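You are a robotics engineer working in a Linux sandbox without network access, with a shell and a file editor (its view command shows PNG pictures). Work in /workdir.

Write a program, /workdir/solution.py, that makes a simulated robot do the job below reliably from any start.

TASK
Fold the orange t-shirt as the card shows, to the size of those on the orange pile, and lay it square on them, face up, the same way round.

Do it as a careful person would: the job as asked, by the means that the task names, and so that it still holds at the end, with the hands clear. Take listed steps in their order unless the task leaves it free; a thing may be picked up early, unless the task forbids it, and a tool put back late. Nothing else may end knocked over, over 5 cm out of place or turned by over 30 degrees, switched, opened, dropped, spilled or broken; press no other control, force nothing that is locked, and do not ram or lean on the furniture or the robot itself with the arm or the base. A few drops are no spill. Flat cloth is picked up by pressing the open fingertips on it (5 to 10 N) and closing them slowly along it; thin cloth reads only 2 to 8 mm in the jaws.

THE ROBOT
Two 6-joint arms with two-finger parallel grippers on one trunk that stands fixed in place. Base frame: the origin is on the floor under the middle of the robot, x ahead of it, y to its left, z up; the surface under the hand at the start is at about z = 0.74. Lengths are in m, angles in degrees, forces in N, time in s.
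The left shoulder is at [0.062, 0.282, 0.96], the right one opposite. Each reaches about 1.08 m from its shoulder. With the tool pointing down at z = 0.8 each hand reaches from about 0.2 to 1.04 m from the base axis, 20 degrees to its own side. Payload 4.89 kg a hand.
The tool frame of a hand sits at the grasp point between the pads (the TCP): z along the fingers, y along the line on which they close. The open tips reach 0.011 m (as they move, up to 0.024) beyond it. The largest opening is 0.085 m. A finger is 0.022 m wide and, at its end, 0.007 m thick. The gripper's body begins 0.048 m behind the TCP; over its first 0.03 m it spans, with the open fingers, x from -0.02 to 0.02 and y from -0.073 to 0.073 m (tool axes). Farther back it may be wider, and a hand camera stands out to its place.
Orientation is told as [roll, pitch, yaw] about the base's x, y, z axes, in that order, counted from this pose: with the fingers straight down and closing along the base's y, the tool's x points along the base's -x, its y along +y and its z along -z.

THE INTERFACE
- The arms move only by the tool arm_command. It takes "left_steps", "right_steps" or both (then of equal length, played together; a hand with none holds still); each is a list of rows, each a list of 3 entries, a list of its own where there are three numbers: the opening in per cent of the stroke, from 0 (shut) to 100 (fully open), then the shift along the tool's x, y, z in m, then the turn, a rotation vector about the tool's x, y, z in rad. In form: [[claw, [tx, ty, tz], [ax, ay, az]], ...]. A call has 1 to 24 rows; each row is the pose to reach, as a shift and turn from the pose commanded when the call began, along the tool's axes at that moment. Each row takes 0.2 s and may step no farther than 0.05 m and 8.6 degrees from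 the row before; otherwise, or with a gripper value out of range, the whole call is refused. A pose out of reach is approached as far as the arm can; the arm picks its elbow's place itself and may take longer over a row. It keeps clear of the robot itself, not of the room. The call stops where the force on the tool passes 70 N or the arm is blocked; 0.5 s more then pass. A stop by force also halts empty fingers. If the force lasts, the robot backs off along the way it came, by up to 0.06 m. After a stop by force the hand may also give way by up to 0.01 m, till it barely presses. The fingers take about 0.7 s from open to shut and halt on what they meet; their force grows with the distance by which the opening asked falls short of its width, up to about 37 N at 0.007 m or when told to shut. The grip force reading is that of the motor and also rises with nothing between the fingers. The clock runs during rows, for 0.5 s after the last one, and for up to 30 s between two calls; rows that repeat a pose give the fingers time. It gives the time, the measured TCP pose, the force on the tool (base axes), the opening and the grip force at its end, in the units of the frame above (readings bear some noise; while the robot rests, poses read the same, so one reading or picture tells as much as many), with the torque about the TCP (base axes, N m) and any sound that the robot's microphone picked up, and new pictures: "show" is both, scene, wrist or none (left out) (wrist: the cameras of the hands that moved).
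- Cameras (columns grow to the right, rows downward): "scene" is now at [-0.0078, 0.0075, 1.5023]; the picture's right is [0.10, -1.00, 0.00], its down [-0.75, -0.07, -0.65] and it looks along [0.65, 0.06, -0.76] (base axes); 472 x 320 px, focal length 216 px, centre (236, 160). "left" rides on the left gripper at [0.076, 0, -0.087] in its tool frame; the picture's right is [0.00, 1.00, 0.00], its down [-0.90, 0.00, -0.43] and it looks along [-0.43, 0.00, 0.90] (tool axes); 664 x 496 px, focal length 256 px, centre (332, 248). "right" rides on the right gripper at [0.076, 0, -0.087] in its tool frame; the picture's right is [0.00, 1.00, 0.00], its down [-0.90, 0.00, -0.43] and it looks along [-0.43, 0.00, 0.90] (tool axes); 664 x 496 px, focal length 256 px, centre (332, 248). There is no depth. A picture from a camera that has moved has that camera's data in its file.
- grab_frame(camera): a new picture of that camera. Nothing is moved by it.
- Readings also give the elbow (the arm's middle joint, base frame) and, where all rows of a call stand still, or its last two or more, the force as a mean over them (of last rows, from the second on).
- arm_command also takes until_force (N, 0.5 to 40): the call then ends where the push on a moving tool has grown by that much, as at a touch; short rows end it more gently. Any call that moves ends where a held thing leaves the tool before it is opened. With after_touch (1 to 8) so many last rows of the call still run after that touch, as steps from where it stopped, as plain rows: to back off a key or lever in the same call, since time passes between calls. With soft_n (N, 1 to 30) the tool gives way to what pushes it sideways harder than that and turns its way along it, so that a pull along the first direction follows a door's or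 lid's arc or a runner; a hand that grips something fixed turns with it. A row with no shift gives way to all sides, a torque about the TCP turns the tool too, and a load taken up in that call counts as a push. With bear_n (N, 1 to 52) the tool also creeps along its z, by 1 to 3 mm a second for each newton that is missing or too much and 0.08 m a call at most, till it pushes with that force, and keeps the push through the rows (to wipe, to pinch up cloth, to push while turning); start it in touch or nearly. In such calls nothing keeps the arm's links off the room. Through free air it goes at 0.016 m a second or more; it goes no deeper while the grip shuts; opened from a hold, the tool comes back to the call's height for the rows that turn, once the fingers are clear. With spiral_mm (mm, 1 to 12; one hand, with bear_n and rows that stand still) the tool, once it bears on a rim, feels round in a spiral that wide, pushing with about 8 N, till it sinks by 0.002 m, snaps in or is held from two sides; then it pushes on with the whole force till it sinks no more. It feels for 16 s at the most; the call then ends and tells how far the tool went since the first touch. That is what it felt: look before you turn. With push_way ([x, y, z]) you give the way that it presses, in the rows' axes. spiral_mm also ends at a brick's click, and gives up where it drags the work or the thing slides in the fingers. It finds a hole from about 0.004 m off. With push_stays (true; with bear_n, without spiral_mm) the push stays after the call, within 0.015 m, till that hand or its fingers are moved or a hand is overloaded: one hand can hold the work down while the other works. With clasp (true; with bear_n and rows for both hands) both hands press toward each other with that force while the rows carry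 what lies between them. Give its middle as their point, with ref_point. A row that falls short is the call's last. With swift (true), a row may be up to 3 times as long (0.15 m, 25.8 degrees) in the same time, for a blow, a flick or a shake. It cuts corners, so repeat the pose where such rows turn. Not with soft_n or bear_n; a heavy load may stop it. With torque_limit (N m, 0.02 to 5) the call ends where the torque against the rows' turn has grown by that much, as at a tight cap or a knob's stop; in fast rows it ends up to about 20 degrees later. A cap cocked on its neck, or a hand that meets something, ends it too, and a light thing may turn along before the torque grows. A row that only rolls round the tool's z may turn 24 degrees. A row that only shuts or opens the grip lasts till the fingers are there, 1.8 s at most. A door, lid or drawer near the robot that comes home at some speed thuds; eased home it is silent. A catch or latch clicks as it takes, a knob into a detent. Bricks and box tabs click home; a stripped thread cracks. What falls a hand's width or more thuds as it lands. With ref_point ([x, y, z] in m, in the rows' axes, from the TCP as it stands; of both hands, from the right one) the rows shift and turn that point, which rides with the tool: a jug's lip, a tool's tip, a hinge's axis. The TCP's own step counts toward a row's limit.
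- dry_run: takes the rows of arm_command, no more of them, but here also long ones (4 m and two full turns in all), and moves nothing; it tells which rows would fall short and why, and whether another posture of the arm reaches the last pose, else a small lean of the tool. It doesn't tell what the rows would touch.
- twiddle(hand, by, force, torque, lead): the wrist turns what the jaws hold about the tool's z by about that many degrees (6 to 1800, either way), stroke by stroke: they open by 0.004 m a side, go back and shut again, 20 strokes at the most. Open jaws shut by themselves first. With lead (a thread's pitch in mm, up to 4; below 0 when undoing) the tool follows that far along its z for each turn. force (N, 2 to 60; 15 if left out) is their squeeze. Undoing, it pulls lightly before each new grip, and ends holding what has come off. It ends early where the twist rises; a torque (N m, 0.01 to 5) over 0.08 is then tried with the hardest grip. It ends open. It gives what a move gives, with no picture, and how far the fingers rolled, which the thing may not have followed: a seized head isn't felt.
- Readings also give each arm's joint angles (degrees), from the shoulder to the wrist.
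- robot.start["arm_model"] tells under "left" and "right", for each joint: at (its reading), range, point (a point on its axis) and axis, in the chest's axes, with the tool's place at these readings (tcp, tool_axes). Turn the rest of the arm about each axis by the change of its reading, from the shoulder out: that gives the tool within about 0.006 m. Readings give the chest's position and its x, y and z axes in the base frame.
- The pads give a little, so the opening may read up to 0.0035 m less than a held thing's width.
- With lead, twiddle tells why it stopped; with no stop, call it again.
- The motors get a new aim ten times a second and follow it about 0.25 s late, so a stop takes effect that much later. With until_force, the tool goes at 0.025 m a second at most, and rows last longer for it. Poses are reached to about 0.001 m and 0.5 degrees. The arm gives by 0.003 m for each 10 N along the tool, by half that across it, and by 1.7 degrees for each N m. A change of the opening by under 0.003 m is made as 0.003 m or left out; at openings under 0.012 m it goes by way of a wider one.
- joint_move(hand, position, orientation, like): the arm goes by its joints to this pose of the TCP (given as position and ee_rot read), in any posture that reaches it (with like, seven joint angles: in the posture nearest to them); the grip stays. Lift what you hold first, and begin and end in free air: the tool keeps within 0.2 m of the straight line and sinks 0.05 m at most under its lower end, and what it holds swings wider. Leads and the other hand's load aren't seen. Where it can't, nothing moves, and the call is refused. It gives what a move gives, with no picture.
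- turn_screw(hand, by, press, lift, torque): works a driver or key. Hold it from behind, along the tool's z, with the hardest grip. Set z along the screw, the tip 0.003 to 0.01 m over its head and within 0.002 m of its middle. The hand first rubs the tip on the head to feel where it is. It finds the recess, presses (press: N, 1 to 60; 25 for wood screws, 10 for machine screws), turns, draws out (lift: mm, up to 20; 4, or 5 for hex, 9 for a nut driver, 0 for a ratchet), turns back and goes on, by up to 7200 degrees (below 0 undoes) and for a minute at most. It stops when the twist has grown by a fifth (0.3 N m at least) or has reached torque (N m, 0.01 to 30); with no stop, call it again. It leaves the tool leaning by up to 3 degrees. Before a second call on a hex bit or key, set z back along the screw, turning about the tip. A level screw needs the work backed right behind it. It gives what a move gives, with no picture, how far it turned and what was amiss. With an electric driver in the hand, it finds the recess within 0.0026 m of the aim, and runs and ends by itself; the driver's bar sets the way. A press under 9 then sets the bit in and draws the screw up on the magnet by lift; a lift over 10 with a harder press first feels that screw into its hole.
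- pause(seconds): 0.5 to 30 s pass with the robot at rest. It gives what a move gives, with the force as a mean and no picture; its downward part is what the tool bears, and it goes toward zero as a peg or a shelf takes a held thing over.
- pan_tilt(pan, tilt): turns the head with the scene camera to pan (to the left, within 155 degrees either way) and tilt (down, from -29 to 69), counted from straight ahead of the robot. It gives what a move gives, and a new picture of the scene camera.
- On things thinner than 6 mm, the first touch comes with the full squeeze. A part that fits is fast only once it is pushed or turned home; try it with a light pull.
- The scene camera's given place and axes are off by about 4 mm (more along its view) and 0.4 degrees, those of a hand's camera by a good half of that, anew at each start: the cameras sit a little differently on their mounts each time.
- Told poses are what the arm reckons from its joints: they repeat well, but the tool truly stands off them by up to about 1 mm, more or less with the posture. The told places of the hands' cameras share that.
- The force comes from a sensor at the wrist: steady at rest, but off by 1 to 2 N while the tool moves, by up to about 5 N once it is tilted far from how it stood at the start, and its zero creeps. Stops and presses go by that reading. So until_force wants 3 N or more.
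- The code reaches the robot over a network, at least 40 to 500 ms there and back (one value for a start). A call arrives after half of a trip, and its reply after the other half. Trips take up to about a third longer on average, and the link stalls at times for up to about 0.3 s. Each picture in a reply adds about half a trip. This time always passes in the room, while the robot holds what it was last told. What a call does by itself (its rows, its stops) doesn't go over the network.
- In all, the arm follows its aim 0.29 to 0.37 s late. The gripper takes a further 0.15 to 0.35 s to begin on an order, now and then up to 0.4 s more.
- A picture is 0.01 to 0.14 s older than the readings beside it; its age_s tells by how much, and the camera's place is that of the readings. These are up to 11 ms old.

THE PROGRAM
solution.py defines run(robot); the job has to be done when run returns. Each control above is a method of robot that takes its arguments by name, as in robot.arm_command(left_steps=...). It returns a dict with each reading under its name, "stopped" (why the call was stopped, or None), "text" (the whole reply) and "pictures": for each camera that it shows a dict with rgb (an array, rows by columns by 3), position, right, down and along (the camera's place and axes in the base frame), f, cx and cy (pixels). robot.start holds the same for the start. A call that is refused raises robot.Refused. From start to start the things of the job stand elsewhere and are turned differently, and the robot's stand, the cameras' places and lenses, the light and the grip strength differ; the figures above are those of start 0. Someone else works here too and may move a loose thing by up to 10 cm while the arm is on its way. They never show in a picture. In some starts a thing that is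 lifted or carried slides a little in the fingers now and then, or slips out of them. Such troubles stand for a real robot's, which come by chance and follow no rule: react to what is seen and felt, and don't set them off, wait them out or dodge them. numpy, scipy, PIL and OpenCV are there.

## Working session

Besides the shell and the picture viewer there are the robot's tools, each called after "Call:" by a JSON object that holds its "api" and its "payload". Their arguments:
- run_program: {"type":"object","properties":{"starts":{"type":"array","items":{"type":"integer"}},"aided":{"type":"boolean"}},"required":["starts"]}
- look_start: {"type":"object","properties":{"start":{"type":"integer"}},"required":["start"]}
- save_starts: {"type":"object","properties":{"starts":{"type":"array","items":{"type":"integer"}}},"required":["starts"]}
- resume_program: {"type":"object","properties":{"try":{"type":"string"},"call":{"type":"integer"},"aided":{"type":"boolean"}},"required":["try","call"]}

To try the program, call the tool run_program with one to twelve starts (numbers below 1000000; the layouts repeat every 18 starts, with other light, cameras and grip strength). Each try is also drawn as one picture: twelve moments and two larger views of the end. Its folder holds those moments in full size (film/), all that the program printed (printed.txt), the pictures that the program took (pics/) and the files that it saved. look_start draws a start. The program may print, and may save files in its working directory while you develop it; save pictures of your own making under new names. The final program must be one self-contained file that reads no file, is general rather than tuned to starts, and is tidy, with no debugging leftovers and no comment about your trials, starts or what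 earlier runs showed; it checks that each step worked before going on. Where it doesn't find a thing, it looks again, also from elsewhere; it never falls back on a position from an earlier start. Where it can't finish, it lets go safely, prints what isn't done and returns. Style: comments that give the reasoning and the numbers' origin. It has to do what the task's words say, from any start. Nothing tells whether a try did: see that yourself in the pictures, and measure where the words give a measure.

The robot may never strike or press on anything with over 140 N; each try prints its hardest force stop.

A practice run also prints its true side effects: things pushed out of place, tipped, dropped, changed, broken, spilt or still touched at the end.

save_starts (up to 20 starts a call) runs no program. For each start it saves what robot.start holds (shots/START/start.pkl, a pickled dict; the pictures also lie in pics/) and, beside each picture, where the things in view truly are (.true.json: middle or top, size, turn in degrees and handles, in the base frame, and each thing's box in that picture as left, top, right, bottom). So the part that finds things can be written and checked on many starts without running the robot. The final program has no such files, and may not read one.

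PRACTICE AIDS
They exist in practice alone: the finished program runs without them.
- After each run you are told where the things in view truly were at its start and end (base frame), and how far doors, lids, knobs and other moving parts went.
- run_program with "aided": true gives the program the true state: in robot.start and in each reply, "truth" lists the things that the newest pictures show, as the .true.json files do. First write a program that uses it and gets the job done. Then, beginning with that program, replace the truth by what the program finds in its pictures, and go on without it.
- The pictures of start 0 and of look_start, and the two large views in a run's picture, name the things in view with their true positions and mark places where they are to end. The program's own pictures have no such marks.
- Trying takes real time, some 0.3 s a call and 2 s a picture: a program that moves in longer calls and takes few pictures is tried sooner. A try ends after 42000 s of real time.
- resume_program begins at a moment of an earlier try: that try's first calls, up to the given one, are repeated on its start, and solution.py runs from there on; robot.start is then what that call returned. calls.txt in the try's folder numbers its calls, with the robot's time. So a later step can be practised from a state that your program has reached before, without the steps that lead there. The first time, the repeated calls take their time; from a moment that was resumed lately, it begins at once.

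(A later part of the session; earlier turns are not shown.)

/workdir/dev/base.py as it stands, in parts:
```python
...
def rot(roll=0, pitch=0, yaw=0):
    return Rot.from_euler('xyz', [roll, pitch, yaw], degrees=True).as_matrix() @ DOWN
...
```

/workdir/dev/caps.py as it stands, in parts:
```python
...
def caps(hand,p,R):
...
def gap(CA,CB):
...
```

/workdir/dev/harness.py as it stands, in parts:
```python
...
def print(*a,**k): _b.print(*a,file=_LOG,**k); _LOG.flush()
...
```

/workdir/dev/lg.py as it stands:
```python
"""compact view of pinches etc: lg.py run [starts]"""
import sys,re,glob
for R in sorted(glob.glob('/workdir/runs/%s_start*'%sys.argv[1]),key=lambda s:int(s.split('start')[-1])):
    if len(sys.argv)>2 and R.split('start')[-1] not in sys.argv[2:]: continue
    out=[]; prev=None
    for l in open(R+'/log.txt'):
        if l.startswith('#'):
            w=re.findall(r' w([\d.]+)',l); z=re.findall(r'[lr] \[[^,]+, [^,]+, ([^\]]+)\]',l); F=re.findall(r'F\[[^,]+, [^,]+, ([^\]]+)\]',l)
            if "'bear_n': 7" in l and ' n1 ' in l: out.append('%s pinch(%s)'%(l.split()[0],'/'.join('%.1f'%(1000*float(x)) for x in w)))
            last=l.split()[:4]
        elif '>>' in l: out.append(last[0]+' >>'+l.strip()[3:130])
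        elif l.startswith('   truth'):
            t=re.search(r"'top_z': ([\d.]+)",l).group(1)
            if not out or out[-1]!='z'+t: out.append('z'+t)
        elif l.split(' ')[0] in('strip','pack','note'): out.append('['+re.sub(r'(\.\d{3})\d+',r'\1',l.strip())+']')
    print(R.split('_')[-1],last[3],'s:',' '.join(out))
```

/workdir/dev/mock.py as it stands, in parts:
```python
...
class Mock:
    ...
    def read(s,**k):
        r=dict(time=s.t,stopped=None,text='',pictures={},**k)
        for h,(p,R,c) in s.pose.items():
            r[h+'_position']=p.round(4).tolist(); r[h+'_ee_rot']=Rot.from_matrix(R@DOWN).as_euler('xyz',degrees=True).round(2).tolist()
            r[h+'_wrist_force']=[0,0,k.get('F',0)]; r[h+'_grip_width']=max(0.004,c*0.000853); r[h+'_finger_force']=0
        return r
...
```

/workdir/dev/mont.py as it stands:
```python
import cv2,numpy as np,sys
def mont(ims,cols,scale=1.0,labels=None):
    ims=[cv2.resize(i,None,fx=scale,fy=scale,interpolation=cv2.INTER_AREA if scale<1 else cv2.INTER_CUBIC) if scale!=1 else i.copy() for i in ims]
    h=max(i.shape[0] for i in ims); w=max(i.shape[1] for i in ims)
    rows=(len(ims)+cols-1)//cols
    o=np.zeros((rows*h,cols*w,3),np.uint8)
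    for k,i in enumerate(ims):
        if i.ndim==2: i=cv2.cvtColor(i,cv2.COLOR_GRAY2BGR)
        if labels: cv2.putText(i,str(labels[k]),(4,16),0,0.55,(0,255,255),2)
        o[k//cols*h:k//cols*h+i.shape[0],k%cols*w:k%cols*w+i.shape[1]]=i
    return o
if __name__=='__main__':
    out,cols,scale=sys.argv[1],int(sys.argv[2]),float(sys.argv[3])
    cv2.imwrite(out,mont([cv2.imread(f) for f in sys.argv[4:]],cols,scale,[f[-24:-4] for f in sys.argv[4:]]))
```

Call:
{"api": "run_program", "payload": {"starts": [18,19,20,21,22,23,24,25,26,27,28,29], "aided": true}}

```text
start 18: the program ran to its end; ended at 89 s after 31 calls; force stops 0; side effects: none; picture: runs/022_start18/film.png
truly, at the start (base frame, m): orange t-shirt middle [0.636, 0.08, 0.751], its own corners (two of the hem, then the upper outer ends) [[0.534, 0.212, 0.742], [0.478, -0.074, 0.742], [0.702, -0.138, 0.741], [0.622, 0.257, 0.741]], the middle of its top edge [0.808, 0.122, 0.742], 54% lying open; folded orange t-shirt middle [0.584, -0.321, 0.771], turned -86.0 degrees; teal lantern rib middle [0.732, 0.598, 0.81], turned -180.0 degrees; folded orange t-shirt middle [0.597, -0.325, 0.75], turned -88.0 degrees; teal lantern rib middle [0.732, 0.636, 0.81], turned -180.0 degrees; lantern stem middle [0.53, 0.616, 0.808], turned -90.0 degrees; teal lantern rib middle [0.732, 0.674, 0.81], turned -180.0 degrees
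truly, at the end (base frame, m): orange t-shirt middle [0.66, 0.123, 0.744], its own corners (two of the hem, then the upper outer ends) [[0.847, 0.344, 0.742], [0.925, 0.129, 0.763], [0.55, 0.117, 0.761], [0.458, 0.298, 0.747]], the middle of its top edge [0.467, 0.012, 0.742], 77% lying open
ERR Trouble('a hand was stopped on its way or could not reach')

start 19: the program ran to its end; ended at 79 s after 31 calls; force stops 0; side effects: none; picture: runs/022_start19/film.png
truly, at the start (base frame, m): orange t-shirt middle [0.668, -0.044, 0.751], its own corners (two of the hem, then the upper outer ends) [[0.551, 0.075, 0.742], [0.529, -0.215, 0.742], [0.758, -0.253, 0.741], [0.632, 0.13, 0.741]], the middle of its top edge [0.834, 0.018, 0.742], 54% lying open; folded orange t-shirt middle [0.623, -0.496, 0.771], turned -97.0 degrees; folded orange t-shirt middle [0.632, -0.51, 0.75], turned -99.0 degrees; teal lantern rib middle [0.732, 0.448, 0.81], turned -180.0 degrees; lantern stem middle [0.53, 0.466, 0.808], turned -90.0 degrees; teal lantern rib middle [0.732, 0.486, 0.81], turned -180.0 degrees; teal lantern rib middle [0.732, 0.524, 0.81], turned -180.0 degrees; folding card middle [0.879, -0.483, 0.842], turned -89.0 degrees; stem holder middle [0.53, 0.524, 0.748], turned -90.0 degrees; teal lantern rib middle [0.732, 0.562, 0.81], turned -180.0 degrees; rib rack middle [0.735, 0.524, 0.75], turned -90.0 degrees; teal lantern rib middle [0.732, 0.6, 0.81], turned -180.0 degrees
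truly, at the end (base frame, m): orange t-shirt middle [0.66, 0.121, 0.745], its own corners (two of the hem, then the upper outer ends) [[0.845, 0.34, 0.742], [0.911, 0.158, 0.757], [0.543, 0.09, 0.76], [0.46, 0.297, 0.748]], the middle of its top edge [0.469, 0.013, 0.742], 75% lying open; teal lantern rib middle [0.732, 0.448, 0.81], turned -180.0 degrees; lantern stem middle [0.53, 0.466, 0.808], turned -90.0 degrees; teal lantern rib middle [0.732, 0.486, 0.81], turned -180.0 degrees; teal lantern rib middle [0.732, 0.524, 0.81], turned -180.0 degrees; rib rack middle [0.735, 0.524, 0.75], turned -90.0 degrees; stem holder middle [0.53, 0.524, 0.748], turned -90.0 degrees; teal lantern rib middle [0.732, 0.562, 0.81], turned -180.0 degrees
ERR Trouble('a hand was stopped on its way or could not reach')

start 20: the program ran to its end; ended at 17 s after 8 calls; force stops 1, the hardest at 70 N; side effects: camp tee is still touched; picture: runs/022_start20/film.png
truly, at the start (base frame, m): orange t-shirt middle [0.621, -0.095, 0.751], its own corners (two of the hem, then the upper outer ends) [[0.519, 0.038, 0.742], [0.462, -0.248, 0.742], [0.685, -0.314, 0.741], [0.607, 0.082, 0.741]], the middle of its top edge [0.793, -0.054, 0.742], 54% lying open; folded orange t-shirt middle [0.6, -0.489, 0.771], turned -88.0 degrees; folded orange t-shirt middle [0.61, -0.495, 0.75], turned -91.0 degrees; teal lantern rib middle [0.732, 0.448, 0.81], turned -180.0 degrees; lantern stem middle [0.53, 0.466, 0.808], turned -90.0 degrees; teal lantern rib middle [0.732, 0.486, 0.81], turned -180.0 degrees
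truly, at the end (base frame, m): orange t-shirt middle [0.912, 0.192, 0.969], its own corners (two of the hem, then the upper outer ends) [[0.894, 0.373, 0.742], [0.968, 0.034, 0.741], [1.009, -0.016, 1.121], [0.851, 0.416, 1.12]], the middle of its top edge [0.974, 0.216, 1.02], 24% lying open; teal lantern rib middle [0.732, 0.448, 0.81], turned -180.0 degrees; teal lantern rib middle [0.732, 0.486, 0.81], turned -180.0 degrees; teal lantern rib middle [0.732, 0.524, 0.81], turned -180.0 degrees; teal lantern rib middle [0.732, 0.562, 0.81], turned -180.0 degrees; teal lantern rib middle [0.732, 0.6, 0.81], turned -180.0 degrees; rib rack middle [0.735, 0.524, 0.75], turned -90.0 degrees
ERR Trouble('a hand was stopped on its way or could not reach')

start 21: the program ran to its end; ended at 21 s after 8 calls; force stops 1, the hardest at 70 N; side effects: camp tee is still touched; picture: runs/022_start21/film.png
truly, at the start (base frame, m): orange t-shirt middle [0.698, 0.018, 0.751], its own corners (two of the hem, then the upper outer ends) [[0.65, 0.178, 0.742], [0.495, -0.069, 0.742], [0.68, -0.209, 0.741], [0.748, 0.188, 0.741]], the middle of its top edge [0.874, -0.005, 0.742], 54% lying open; folded orange t-shirt middle [0.584, -0.383, 0.771], turned -92.0 degrees; folding card middle [0.852, -0.467, 0.842], turned -88.0 degrees; folded orange t-shirt middle [0.593, -0.393, 0.75], turned -94.0 degrees; lantern stem middle [0.53, 0.516, 0.808], turned -90.0 degrees; teal lantern rib middle [0.732, 0.498, 0.81], turned -180.0 degrees
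truly, at the end (base frame, m): orange t-shirt middle [0.916, 0.198, 0.967], its own corners (two of the hem, then the upper outer ends) [[0.899, 0.385, 0.743], [0.948, 0.029, 0.742], [1.009, -0.017, 1.123], [0.85, 0.423, 1.125]], the middle of its top edge [0.954, 0.211, 1.013], 20% lying open; teal lantern rib middle [0.732, 0.498, 0.81], turned -180.0 degrees; teal lantern rib middle [0.732, 0.536, 0.81], turned -180.0 degrees; teal lantern rib middle [0.732, 0.574, 0.81], turned -180.0 degrees; teal lantern rib middle [0.732, 0.612, 0.81], turned -180.0 degrees; teal lantern rib middle [0.732, 0.65, 0.81], turned -180.0 degrees; rib rack middle [0.735, 0.574, 0.75], turned -90.0 degrees
ERR Trouble('a hand was stopped on its way or could not reach')

start 22: the program ran to its end; ended at 15 s after 8 calls; force stops 1, the hardest at 70 N; side effects: camp tee is still touched; picture: runs/022_start22/film.png
truly, at the start (base frame, m): orange t-shirt middle [0.691, -0.023, 0.751], its own corners (two of the hem, then the upper outer ends) [[0.613, 0.125, 0.742], [0.509, -0.147, 0.742], [0.718, -0.249, 0.741], [0.707, 0.154, 0.741]], the middle of its top edge [0.868, -0.011, 0.742], 54% lying open; folded orange t-shirt middle [0.623, -0.459, 0.771], turned -78.0 degrees; folding card middle [0.895, -0.405, 0.842], turned -91.0 degrees; folded orange t-shirt middle [0.637, -0.458, 0.75], turned -81.0 degrees; lantern stem middle [0.53, 0.516, 0.808], turned -90.0 degrees; teal lantern rib middle [0.732, 0.498, 0.81], turned -180.0 degrees
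truly, at the end (base frame, m): orange t-shirt middle [0.917, 0.196, 0.969], its own corners (two of the hem, then the upper outer ends) [[0.901, 0.38, 0.742], [0.963, 0.043, 0.742], [1.009, -0.011, 1.124], [0.854, 0.419, 1.122]], the middle of its top edge [0.959, 0.212, 1.013], 22% lying open; teal lantern rib middle [0.732, 0.498, 0.81], turned -180.0 degrees; teal lantern rib middle [0.732, 0.536, 0.81], turned -180.0 degrees; teal lantern rib middle [0.732, 0.574, 0.81], turned -180.0 degrees; teal lantern rib middle [0.732, 0.612, 0.81], turned -180.0 degrees; teal lantern rib middle [0.732, 0.65, 0.81], turned -180.0 degrees; rib rack middle [0.735, 0.574, 0.75], turned -90.0 degrees
ERR Trouble('a hand was stopped on its way or could not reach')

start 23: the program ran to its end; ended at 22 s after 8 calls; force stops 1, the hardest at 70 N; side effects: camp tee is still touched; picture: runs/022_start23/film.png
truly, at the start (base frame, m): orange t-shirt middle [0.666, 0.007, 0.751], its own corners (two of the hem, then the upper outer ends) [[0.588, 0.155, 0.742], [0.483, -0.116, 0.742], [0.691, -0.219, 0.741], [0.682, 0.184, 0.741]], the middle of its top edge [0.842, 0.018, 0.742], 54% lying open; folded orange t-shirt middle [0.589, -0.372, 0.771], turned -91.0 degrees; folded orange t-shirt middle [0.598, -0.381, 0.75], turned -94.0 degrees; folding card middle [0.856, -0.459, 0.842], turned -86.0 degrees; lantern stem middle [0.53, 0.516, 0.808], turned -90.0 degrees; teal lantern rib middle [0.732, 0.498, 0.81], turned -180.0 degrees; teal lantern rib middle [0.732, 0.536, 0.81], turned -180.0 degrees; teal lantern rib middle [0.732, 0.574, 0.81], turned -180.0 degrees; stem holder middle [0.53, 0.574, 0.748], turned -90.0 degrees; teal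 lantern rib middle [0.732, 0.612, 0.81], turned -180.0 degrees; rib rack middle [0.735, 0.574, 0.75], turned -90.0 degrees
truly, at the end (base frame, m): orange t-shirt middle [0.915, 0.204, 0.971], its own corners (two of the hem, then the upper outer ends) [[0.883, 0.385, 0.742], [0.97, 0.044, 0.741], [1.01, -0.006, 1.141], [0.857, 0.425, 1.126]], the middle of its top edge [0.961, 0.221, 1.008], 22% lying open; teal lantern rib middle [0.732, 0.498, 0.81], turned -180.0 degrees; teal lantern rib middle [0.732, 0.536, 0.81], turned -180.0 degrees; teal lantern rib middle [0.732, 0.574, 0.81], turned -180.0 degrees; teal lantern rib middle [0.732, 0.612, 0.81], turned -180.0 degrees; teal lantern rib middle [0.732, 0.65, 0.81], turned -180.0 degrees; rib rack middle [0.735, 0.574, 0.75], turned -90.0 degrees
ERR Trouble('a hand was stopped on its way or could not reach')

start 24: the program ran to its end; ended at 20 s after 8 calls; force stops 1, the hardest at 70 N; side effects: camp tee is still touched; picture: runs/022_start24/film.png
truly, at the start (base frame, m): orange t-shirt middle [0.657, 0.009, 0.751], its own corners (two of the hem, then the upper outer ends) [[0.533, 0.12, 0.742], [0.53, -0.171, 0.742], [0.761, -0.194, 0.741], [0.611, 0.18, 0.741]], the middle of its top edge [0.819, 0.081, 0.742], 54% lying open; folded orange t-shirt middle [0.587, -0.451, 0.771], turned -93.0 degrees; folded orange t-shirt middle [0.596, -0.462, 0.75], turned -96.0 degrees; lantern stem middle [0.53, 0.516, 0.808], turned -90.0 degrees; folding card middle [0.848, -0.395, 0.842], turned -89.0 degrees
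truly, at the end (base frame, m): orange t-shirt middle [0.915, 0.194, 0.966], its own corners (two of the hem, then the upper outer ends) [[0.894, 0.372, 0.742], [0.985, 0.029, 0.742], [1.01, -0.008, 1.133], [0.847, 0.413, 1.126]], the middle of its top edge [0.967, 0.217, 1.006], 23% lying open; teal lantern rib middle [0.732, 0.498, 0.81], turned -180.0 degrees; teal lantern rib middle [0.732, 0.536, 0.81], turned -180.0 degrees; teal lantern rib middle [0.732, 0.574, 0.81], turned -180.0 degrees; teal lantern rib middle [0.732, 0.612, 0.81], turned -180.0 degrees; teal lantern rib middle [0.732, 0.65, 0.81], turned -180.0 degrees; rib rack middle [0.735, 0.574, 0.75], turned -90.0 degrees
ERR Trouble('a hand was stopped on its way or could not reach')

start 25: the program ran to its end; ended at 19 s after 8 calls; force stops 1, the hardest at 70 N; side effects: camp tee is still touched; picture: runs/022_start25/film.png
truly, at the start (base frame, m): orange t-shirt middle [0.634, -0.062, 0.751], its own corners (two of the hem, then the upper outer ends) [[0.531, 0.069, 0.742], [0.478, -0.218, 0.742], [0.702, -0.28, 0.741], [0.618, 0.115, 0.741]], the middle of its top edge [0.806, -0.018, 0.742], 54% lying open; folded orange t-shirt middle [0.628, -0.55, 0.771], turned -90.0 degrees; folded orange t-shirt middle [0.637, -0.558, 0.75], turned -93.0 degrees; lantern stem middle [0.53, 0.416, 0.808], turned -90.0 degrees; teal lantern rib middle [0.732, 0.398, 0.81], turned -180.0 degrees
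truly, at the end (base frame, m): orange t-shirt middle [0.91, 0.139, 0.955], its own corners (two of the hem, then the upper outer ends) [[0.86, 0.313, 0.742], [0.946, -0.039, 0.742], [1.009, -0.072, 1.114], [0.853, 0.36, 1.107]], the middle of its top edge [0.963, 0.159, 1.001], 23% lying open; teal lantern rib middle [0.732, 0.398, 0.81], turned -180.0 degrees; teal lantern rib middle [0.732, 0.436, 0.81], turned -180.0 degrees; teal lantern rib middle [0.732, 0.474, 0.81], turned -180.0 degrees; teal lantern rib middle [0.732, 0.512, 0.81], turned -180.0 degrees; teal lantern rib middle [0.732, 0.55, 0.81], turned -180.0 degrees; rib rack middle [0.735, 0.474, 0.75], turned -90.0 degrees
ERR Trouble('a hand was stopped on its way or could not reach')

start 26: the program ran to its end; ended at 19 s after 8 calls; force stops 1, the hardest at 70 N; side effects: camp tee is still touched; picture: runs/022_start26/film.png
truly, at the start (base frame, m): orange t-shirt middle [0.682, 0.01, 0.751], its own corners (two of the hem, then the upper outer ends) [[0.602, 0.157, 0.742], [0.502, -0.117, 0.742], [0.712, -0.215, 0.741], [0.696, 0.187, 0.741]], the middle of its top edge [0.859, 0.025, 0.742], 54% lying open; folded orange t-shirt middle [0.589, -0.38, 0.771], turned -92.0 degrees; folded orange t-shirt middle [0.598, -0.389, 0.75], turned -94.0 degrees; lantern stem middle [0.53, 0.516, 0.808], turned -90.0 degrees; teal lantern rib middle [0.732, 0.498, 0.81], turned -180.0 degrees; teal lantern rib middle [0.732, 0.536, 0.81], turned -180.0 degrees
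truly, at the end (base frame, m): orange t-shirt middle [0.911, 0.198, 0.971], its own corners (two of the hem, then the upper outer ends) [[0.886, 0.379, 0.742], [0.974, 0.037, 0.741], [1.008, -0.008, 1.129], [0.852, 0.424, 1.126]], the middle of its top edge [0.967, 0.22, 1.016], 23% lying open; teal lantern rib middle [0.732, 0.498, 0.81], turned -180.0 degrees; teal lantern rib middle [0.732, 0.536, 0.81], turned -180.0 degrees; teal lantern rib middle [0.732, 0.574, 0.81], turned -180.0 degrees; teal lantern rib middle [0.732, 0.612, 0.81], turned -180.0 degrees; teal lantern rib middle [0.732, 0.65, 0.81], turned -180.0 degrees; rib rack middle [0.735, 0.574, 0.75], turned -90.0 degrees
ERR Trouble('a hand was stopped on its way or could not reach')

start 27: the program ran to its end; ended at 19 s after 8 calls; force stops 1, the hardest at 94 N; side effects: camp tee is still touched; picture: runs/022_start27/film.png
truly, at the start (base frame, m): orange t-shirt middle [0.682, 0.113, 0.751], its own corners (two of the hem, then the upper outer ends) [[0.553, 0.219, 0.742], [0.563, -0.072, 0.742], [0.795, -0.085, 0.741], [0.628, 0.282, 0.741]], the middle of its top edge [0.84, 0.193, 0.742], 54% lying open; folded orange t-shirt middle [0.596, -0.308, 0.771], turned -91.0 degrees; folded orange t-shirt middle [0.605, -0.318, 0.75], turned -94.0 degrees; lantern stem middle [0.53, 0.616, 0.808], turned -90.0 degrees; teal lantern rib middle [0.732, 0.598, 0.81], turned -180.0 degrees; teal lantern rib middle [0.732, 0.636, 0.81], turned -180.0 degrees; teal lantern rib middle [0.732, 0.674, 0.81], turned -180.0 degrees; folding card middle [0.863, -0.253, 0.842], turned -86.0 degrees; stem holder middle [0.53, 0.674, 0.748], turned -90.0 degrees; teal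 lantern rib middle [0.732, 0.712, 0.81], turned -180.0 degrees; rib rack middle [0.735, 0.674, 0.75], turned -90.0 degrees
truly, at the end (base frame, m): orange t-shirt middle [0.916, 0.221, 0.969], its own corners (two of the hem, then the upper outer ends) [[0.868, 0.395, 0.742], [0.982, 0.058, 0.741], [1.009, 0.015, 1.129], [0.85, 0.445, 1.119]], the middle of its top edge [0.954, 0.232, 1.013], 18% lying open; teal lantern rib middle [0.732, 0.598, 0.81], turned -180.0 degrees; teal lantern rib middle [0.732, 0.636, 0.81], turned -180.0 degrees; teal lantern rib middle [0.732, 0.674, 0.81], turned -180.0 degrees; teal lantern rib middle [0.732, 0.712, 0.81], turned -180.0 degrees
ERR Trouble('a hand was stopped on its way or could not reach')

start 28: the program ran to its end; ended at 21 s after 8 calls; force stops 1, the hardest at 70 N; side effects: camp tee is still touched; picture: runs/022_start28/film.png
truly, at the start (base frame, m): orange t-shirt middle [0.637, -0.089, 0.751], its own corners (two of the hem, then the upper outer ends) [[0.542, 0.049, 0.742], [0.47, -0.234, 0.742], [0.69, -0.31, 0.741], [0.632, 0.089, 0.741]], the middle of its top edge [0.811, -0.056, 0.742], 54% lying open; teal lantern rib middle [0.732, 0.448, 0.81], turned -180.0 degrees; folded orange t-shirt middle [0.579, -0.465, 0.771], turned -90.0 degrees; lantern stem middle [0.53, 0.466, 0.808], turned -90.0 degrees; folded orange t-shirt middle [0.589, -0.473, 0.75], turned -93.0 degrees; teal lantern rib middle [0.732, 0.486, 0.81], turned -180.0 degrees; teal lantern rib middle [0.732, 0.524, 0.81], turned -180.0 degrees
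truly, at the end (base frame, m): orange t-shirt middle [0.907, 0.2, 0.968], its own corners (two of the hem, then the upper outer ends) [[0.862, 0.381, 0.742], [0.939, 0.035, 0.742], [1.003, -0.014, 1.131], [0.855, 0.418, 1.129]], the middle of its top edge [0.974, 0.222, 1.013], 25% lying open; teal lantern rib middle [0.732, 0.448, 0.81], turned -180.0 degrees; teal lantern rib middle [0.732, 0.486, 0.81], turned -180.0 degrees; teal lantern rib middle [0.732, 0.524, 0.81], turned -180.0 degrees; teal lantern rib middle [0.732, 0.562, 0.81], turned -180.0 degrees; teal lantern rib middle [0.732, 0.6, 0.81], turned -180.0 degrees; rib rack middle [0.735, 0.524, 0.75], turned -90.0 degrees
ERR Trouble('a hand was stopped on its way or could not reach')

start 29: the program ran to its end; ended at 18 s after 8 calls; force stops 1, the hardest at 70 N; side effects: camp tee is still touched; picture: runs/022_start29/film.png
truly, at the start (base frame, m): orange t-shirt middle [0.686, 0.032, 0.751], its own corners (two of the hem, then the upper outer ends) [[0.609, 0.18, 0.742], [0.503, -0.091, 0.742], [0.711, -0.194, 0.741], [0.703, 0.209, 0.741]], the middle of its top edge [0.862, 0.043, 0.742], 54% lying open; folded orange t-shirt middle [0.628, -0.371, 0.771], turned -87.0 degrees; folded orange t-shirt middle [0.639, -0.377, 0.75], turned -89.0 degrees; lantern stem middle [0.53, 0.516, 0.808], turned -90.0 degrees; folding card middle [0.887, -0.436, 0.842], turned -89.0 degrees; teal lantern rib middle [0.732, 0.498, 0.81], turned -180.0 degrees; teal lantern rib middle [0.732, 0.536, 0.81], turned -180.0 degrees
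truly, at the end (base frame, m): orange t-shirt middle [0.922, 0.197, 0.975], its own corners (two of the hem, then the upper outer ends) [[0.907, 0.373, 0.742], [0.985, 0.032, 0.744], [1.009, -0.006, 1.135], [0.853, 0.417, 1.132]], the middle of its top edge [0.956, 0.21, 1.007], 22% lying open; teal lantern rib middle [0.732, 0.498, 0.81], turned -180.0 degrees; teal lantern rib middle [0.732, 0.536, 0.81], turned -180.0 degrees; teal lantern rib middle [0.732, 0.574, 0.81], turned -180.0 degrees; teal lantern rib middle [0.732, 0.612, 0.81], turned -180.0 degrees; teal lantern rib middle [0.732, 0.65, 0.81], turned -180.0 degrees; rib rack middle [0.735, 0.574, 0.75], turned -90.0 degrees
ERR Trouble('a hand was stopped on its way or could not reach')
```

```bash
cd /workdir/dev; for s in 20 27; do tail -n 14 ../runs/022_start$s/log.txt | grep -E '^#|>>' | cut -c1-330; done; for s in 18 19; do grep -E '^#|>>|note' ../runs/022_start$s/log.txt | tail -n 5 | cut -c1-330; done; ls ../runs/022_start27/film
```

```text
#28 t83.9 real 1122 n16  | l [0.8959, 0.1301, 0.7872] [-35.1, 0.0, 21.1] F[-0.8, 0.8, 0.4] w0.0024 g7 | r [0.5502, 0.1077, 0.7879] [-34.8, -0.1, 20.8] F[1.3, -0.5, 1.6] w0.0028 g9
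#29 t85.7 real 1147 n1  | l [0.8961, 0.1299, 0.7871] [-35.1, 0.0, 21.0] F[-0.7, 0.4, 0.1] w0.0296 g0 | r [0.5503, 0.1077, 0.7877] [-35.2, 0.0, 20.8] F[1.9, -0.6, 1.3] w0.0296 g0
#30 t87.6 real 1160 n5  | l [0.8818, 0.1677, 0.8267] [-35.1, 0.0, 21.1] F[-1.1, 0.6, -0.1] w0.0296 g0 | r [0.5356, 0.1451, 0.8279] [-35.1, 0.0, 20.8] F[1.6, -0.3, 1.1] w0.0296 g0
#31 t88.9 real 1161 n16  | l [0.8675, 0.1678, 0.8737] [-35.0, 0.0, 21.1] F[-1.4, 1.0, -0.7] w0.0296 g0 | r [0.5358, 0.1448, 0.8788] [-35.1, 0.0, 20.8] F[1.6, -0.4, 1.2] w0.0296 g0
      >> None ['right hand out of reach, approached as far as the arm can: row 2 (row 2: the arm would meet the other arm; short by 0.035 m and 0.0 degrees)']
#28 t73.9 real 1010 n16  | l [0.8912, 0.1342, 0.7753] [-35.0, 0.1, 21.3] F[-1.2, 1.7, 0.1] w0.0033 g12 | r [0.55, 0.102, 0.7759] [-35.0, 0.0, 20.9] F[0.3, 0.1, 0.9] w0.0020 g8
#29 t75.4 real 1047 n1  | l [0.8912, 0.1342, 0.7752] [-35.0, 0.1, 21.3] F[-0.5, 1.2, 0.2] w0.0300 g0 | r [0.5498, 0.1019, 0.7756] [-35.0, 0.0, 20.9] F[-0.1, -0.2, 0.8] w0.0300 g0
#30 t77.2 real 1071 n5  | l [0.8765, 0.1716, 0.8148] [-35.0, 0.1, 21.3] F[-1.0, 1.6, 0.5] w0.0300 g0 | r [0.5351, 0.1394, 0.8154] [-34.9, -0.1, 20.9] F[-0.2, -0.2, 0.5] w0.0300 g0
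#31 t78.5 real 1072 n20  | l [0.8643, 0.1718, 0.8774] [-35.0, 0.1, 21.3] F[-0.1, 1.6, -0.2] w0.0300 g0 | r [0.5354, 0.1394, 0.9024] [-34.9, 0.0, 20.9] F[-0.3, 0.2, -0.1] w0.0300 g0
      >> None ['right hand out of reach, approached as far as the arm can: row 3 (row 3: the arm would meet the other arm; short by 0.021 m and 0.0 degrees)']
00_0s.png
01_0s.png
02_6s.png
03_6s.png
04_6s.png
05_6s.png
06_15s.png
07_15s.png
08_15s.png
09_15s.png
10_19s.png
11_19s.png
```

View /workdir/runs/022_start27/film.png

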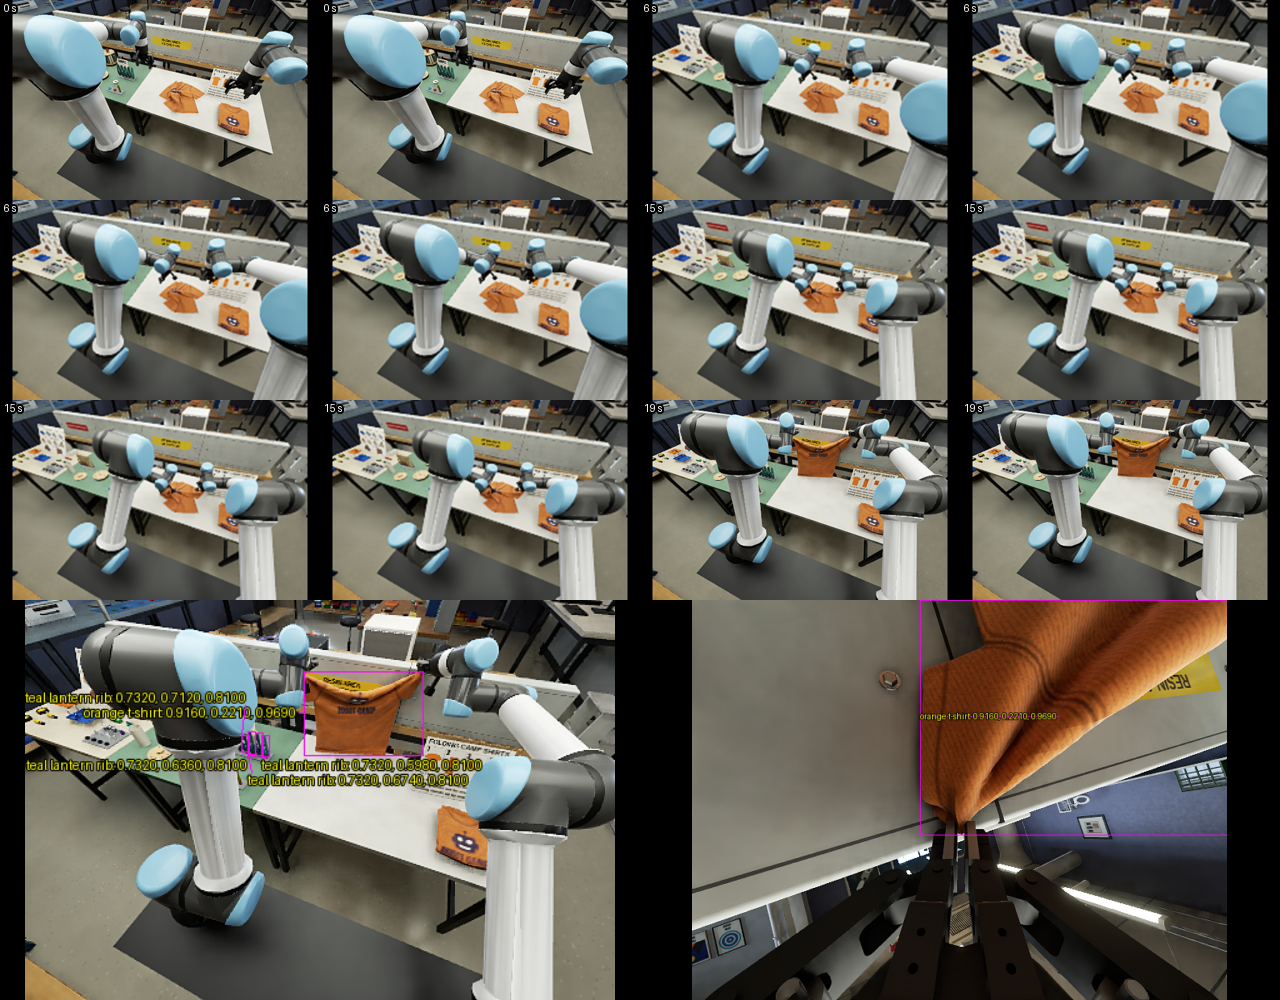

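```bash
cd /workdir/dev; cat caps.py; grep -h "would meet" ../runs/*/log.txt ../runs/*/printed.txt 2>/dev/null | cut -c1-200 | sort | uniq -c | sort -rn | head -12; python - <<'E'
import re,glob,numpy as np
from caps import caps,gap
from base import rot
out=[]
for f in glob.glob('../runs/0[12]*/log.txt'):
    L=open(f).read().split('\n')
    for i,l in enumerate(L):
        m=re.findall(r'\| [lr] \[([^\]]+)\] \[([^\]]+)\]',l)
        if len(m)==2:
            C=[caps(h,np.array(eval(p)),rot(*eval(r)))[0] for h,(p,r) in zip(('left','right'),m)]
            g=gap(*C); out.append((round(g[0],3),g[1],f.split('/')[2],l.split()[0],'MEET' if 'would meet' in L[i+1] else ''))
out.sort()
seen=set()
for o in out[:150]:
    if (o[1],o[2],o[4]) not in seen: seen.add((o[1],o[2],o[4])); print(o)
    if len(seen)>24: break
E
```

```text
import numpy as np
from base import rot,about,tip
def caps(hand,p,R):
    s=1 if hand=='left' else -1
    B=np.array([0.06,0.42*s,0.96]); z=R[:,2]; p=np.array(p,float)
    w=p-0.2423*z; d=w-B
    r=np.hypot(d[0],d[1]); a=np.arctan2(d[1],d[0])+s*np.arcsin(0.134/r)
    f=np.array([np.cos(a),np.sin(a),0]); l=np.array([-np.sin(a),np.cos(a),0]); inn=-s*l
    ax5=np.cross(z,l); n=np.linalg.norm(ax5); ax5/=n
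    w4=w-0.1*ax5; e=w4-B
    u,v=e@f,e[2]; D=np.hypot(u,v); Z=np.array([0,0,1.])
    c=(0.425**2+D*D-0.392**2)/(2*0.425*D); t=np.arctan2(v,u)+np.arccos(np.clip(c,-1,1))
    el=B+0.425*(np.cos(t)*f+np.sin(t)*Z); w3=B+u*f+v*Z
    C={'upper':(B+0.138*inn,el+0.138*inn,0.052),'elbow':(el+0.027*inn,el+0.147*inn,0.058),'fore':(el+0.007*inn,w3+0.007*inn,0.04),
       'w1':(w3-0.013*inn,w4,0.042),'w2':(w4-0.01*ax5,w+0.01*ax5,0.042),'w3':(w-0.02*z,p-0.085*z,0.042),
       'jaw':(p-0.05*z-0.035*R[:,1],p-0.05*z+0.035*R[:,1],0.025),'fing':(p-0.05*z,p+0.012*z,0.018),'cam':(p-0.10*z,p-0.10*z+0.075*R[:,0],0.025)}
    return C,D,np.degrees(np.arcsin(min(1,n)))
T=np.linspace(0,1,14)[:,None]
def gap(CA,CB):
    best=(9,None)
    for ka,(a0,a1,ra) in CA.items():
        P=a0+(a1-a0)*T
        for kb,(b0,b1,rb) in CB.items():
            d=b1-b0; t=np.clip((P-b0)@d/(d@d),0,1)
            g=np.linalg.norm(P-b0-t[:,None]*d,axis=1).min()-ra-rb
            if g<best[0]: best=(g,ka+'-'+kb)
    return best
def low(C):
    return min([(min(a[2],b[2])-r-0.74,k) for k,(a,b,r) in C.items() if k!='fing']+[(9,'-')])
if __name__=='__main__':
    L=caps('left',[0.8963,0.0837,0.8099],rot(-27.1,-33.1,15.5)); R=caps('right',[0.5876,0.0826,0.8846],rot(-23.4,-28.7,11.4))
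    print(gap(L[0],R[0]),L[1:],R[1:])
    L=caps('left',[0.8964, 0.0849, 0.8409],rot(-27.1,-33.1,15.5)); R=caps('right',[0.5878, 0.0826, 0.8922],rot(-23.4,-28.7,11.4))
    print(gap(L[0],R[0]),L[1:],R[1:])
    for phi in (0,10,20,28):
      u=np.array([np.cos(np.radians(phi)),np.sin(np.radians(phi))]); v=np.array([-u[1],u[0]])
      for edge in (0.295,0.495):
        a=np.array([0.47,min(edge-0.03-0.475*u[1]-0.177*v[1],edge-0.02-0.14*u[1]-0.27*v[1])])
        if edge>0.4: a[1]=-0.19+0.05-(0.14*u[1]-0.27*v[1])
        for s in (-1,1):
          out=[]
          for pn,pf,rn,rf in ((0,0,0,0),(-15,-20,0,0),(-15,-20,30,30),(-25,-25,0,0)):
            g=[];Ds=[]
            for t in np.linspace(0,1,9):
                Cs={}
                for h,x,y0,p,roll in (('right',0.15,0.24,pn,rn),('left',0.445,0.155,pf,rf)):
                    r=y0-0.105; y=0.105+r*np.cos(np.pi*t); z=0.8*r*np.sin(np.pi*t)
                    R=about((0,0,1),phi)@about((1,0,0),s*roll*t)@rot(0,p,0)
                    Cs[h]=caps(h,tip(a+x*u+s*y*v,R,z),R)
                g.append(gap(Cs['left'][0],Cs['right'][0])); Ds.append(max(Cs['left'][1],Cs['right'][1]))
            out.append('%.3f %-11s D%.2f'%(*min(g),max(Ds)))
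          print(phi,'a_y %.2f'%a[1],'%2d'%s,' | '.join(out))
      2 right hand would fall short: row 2, 3 (row 2: the arm would meet the robot's body; short by 0.041 m and 0.0 degrees; no clear posture reaches the last pose from here; it does with the tool turned by [
      2 right hand would fall short: row 1 (row 1: the arm would meet the other arm; short by 0.07 m and 6.0
      1 {'stopped': None, 'text': 'right hand would fall short: row 5, 6, 7, 8 (row 5: the arm would meet the other arm; short by 0.032 m and 0.0 degrees; another posture of the arm reaches the last pose)', '
      1 right hand would fall short: row 7 (row 7: the arm would meet the other arm; short by 0.062 m and 7.
      1 right hand would fall short: row 6, 7, 8 (row 6: the arm would meet the other arm; sh
      1 right hand would fall short: row 3 (row 3: the arm would meet the other arm; short by 0.02 m a
      1 right hand would fall short: row 1, 7, 8 (row 1: the arm would meet the other arm; short by 0.083 m 
      1 right hand would fall short: row 1, 7, 8 (row 1: the arm would meet the other arm; short by 0.071 m 
      1 right hand would fall short: row 1, 6, 7, 8 (row 1: the arm would meet the other arm;
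      1 right hand would fall short: row 1, 5, 6 (row 1: the arm would meet the other arm; sh
      1 right hand would fall short: row 1, 4, 5, 7, 8 (row 1: the arm would meet the other arm; s
      1 right hand would fall short: row 1, 2, 3, 4 (row 1: the arm would meet the other arm; short by 0.
(np.float64(0.028), 'jaw-jaw', '016_start3', '#4', '')
(np.float64(0.029), 'jaw-jaw', '016_start0', '#5', '')
(np.float64(0.03), 'jaw-jaw', '016_start1', '#4', '')
(np.float64(0.038), 'cam-cam', '016_start4', '#4', '')
(np.float64(0.044), 'cam-cam', '016_start5', '#4', '')
(np.float64(0.046), 'cam-cam', '016_start2', '#5', '')
(np.float64(0.048), 'cam-cam', '016_start7', '#4', '')
(np.float64(0.048), 'elbow-w2', '022_start19', '#31', 'MEET')
(np.float64(0.048), 'jaw-jaw', '020_start7', '#49', '')
(np.float64(0.049), 'jaw-jaw', '020_start11', '#48', '')
(np.float64(0.049), 'jaw-jaw', '020_start5', '#50', '')
(np.float64(0.049), 'jaw-jaw', '020_start9', '#48', '')
(np.float64(0.05), 'cam-cam', '016_start6', '#4', '')
(np.float64(0.059), 'upper-w2', '022_start18', '#31', 'MEET')
(np.float64(0.064), 'w2-w2', '018_start0', '#51', '')
(np.float64(0.064), 'w2-w2', '020_start5', '#61', '')
(np.float64(0.065), 'elbow-w3', '018_start7', '#25', '')
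(np.float64(0.065), 'upper-w2', '022_start18', '#30', '')
(np.float64(0.066), 'w2-w2', '018_start6', '#49', '')
(np.float64(0.066), 'w2-w2', '020_start11', '#58', '')
(np.float64(0.066), 'w2-w2', '020_start3', '#55', '')
(np.float64(0.066), 'w2-w2', '020_start4', '#53', '')
(np.float64(0.067), 'w2-w2', '020_start9', '#27', '')
(np.float64(0.069), 'jaw-jaw', '016_start4', '#12', '')
(np.float64(0.07), 'jaw-jaw', '016_start5', '#12', '')
```

```bash
cd /workdir/dev; python lg.py 022 18 19 20 27; grep -hE '^#[67] |>>' ../runs/022_start27/log.txt ../runs/022_start2[01]/log.txt | cut -c1-250; python sh2.py '022_start1[89]' o1:3 2 0.9
```

```text
start18 1161 s: z0.792 #7 pinch(4.4/3.2) z0.771 #17 pinch(2.8/3.2) z0.755 #27 pinch(2.8/2.8) #31 >>None ['right hand out of reach, approached as far as the arm can: row 2 (row 2: the arm would meet the other arm; short by 0.03
start19 1072 s: z0.792 #7 pinch(3.6/3.6) z0.769 #17 pinch(2.0/2.0) z0.758 #27 pinch(3.3/2.3) #31 >>None ['right hand out of reach, approached as far as the arm can: row 3 (row 3: the arm would meet the other arm; short by 0.02
start20 281 s: z0.792 #7 pinch(3.2/3.2) #8 >>stopped in row 18 (right hand): the force on the tool passed its limit at 70 N (the readings are from after the stop); the comm
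start27 357 s: z0.792 #7 pinch(4.1/4.4) #8 >>stopped in row 16 (right hand): the force on the tool passed its limit at 94 N (the readings are from after the stop); the comm
#6 t9.3 real 54 n3 {'bear_n': 7} | l [0.6476, 0.2635, 0.7683] [-0.3, -16.0, 75.6] F[-0.4, -0.5, 6.2] w0.0304 g0 | r [0.7986, -0.0602, 0.7669] [0.3, -16.1, -27.3] F[-2.0, -0.2, 8.1] w0.0304 g1
#7 t15.2 real 269 n1 {'bear_n': 7} | l [0.6478, 0.2634, 0.7688] [-0.5, -16.1, 75.7] F[1.1, 1.0, 7.0] w0.0041 g5 | r [0.7988, -0.0601, 0.7675] [0.2, -16.1, -27.2] F[0.5, -0.1, 7.0] w0.0044 g6
      >> stopped in row 16 (right hand): the force on the tool passed its limit at 94 N (the readings are from after the stop); the commanded pose is now the measured one ['stopped in row 16 (right hand): the force on the tool passed its limit at 94 
#6 t10.2 real 59 n3 {'bear_n': 7} | l [0.6231, 0.0627, 0.7664] [-0.5, -15.8, 63.1] F[-1.1, -1.3, 8.6] w0.0308 g0 | r [0.6915, -0.2892, 0.7672] [0.0, -15.9, -41.5] F[-0.2, 1.2, 6.8] w0.0308 g0
#7 t12.0 real 120 n1 {'bear_n': 7} | l [0.6237, 0.0626, 0.7673] [-0.2, -16.2, 63.0] F[0.8, 0.8, 6.7] w0.0032 g34 | r [0.6923, -0.2896, 0.7682] [-0.1, -16.1, -41.5] F[-0.7, -1.3, 8.5] w0.0032 g35
      >> stopped in row 18 (right hand): the force on the tool passed its limit at 70 N (the readings are from after the stop); the commanded pose is now the measured one ['stopped in row 18 (right hand): the force on the tool passed its limit at 70 
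#6 t10.7 real 67 n3 {'bear_n': 7} | l [0.7543, 0.1616, 0.7663] [-0.2, -16.0, 41.3] F[-1.3, -1.8, 9.4] w0.0304 g0 | r [0.6935, -0.1898, 0.7669] [-0.1, -15.9, -61.8] F[-1.0, 1.0, 6.6] w0.0307 g1
#7 t16.5 real 285 n1 {'bear_n': 7} | l [0.7548, 0.1621, 0.7671] [-0.2, -15.9, 41.3] F[1.0, 0.2, 7.4] w0.0043 g4 | r [0.6938, -0.1906, 0.7677] [-0.1, -16.0, -61.8] F[0.5, -0.8, 7.8] w0.0047 g6
      >> stopped in row 19 (right hand): the force on the tool passed its limit at 70 N (the readings are from after the stop); the commanded pose is now the measured one ['stopped in row 19 (right hand): the force on the tool passed its limit at 70 
4
```

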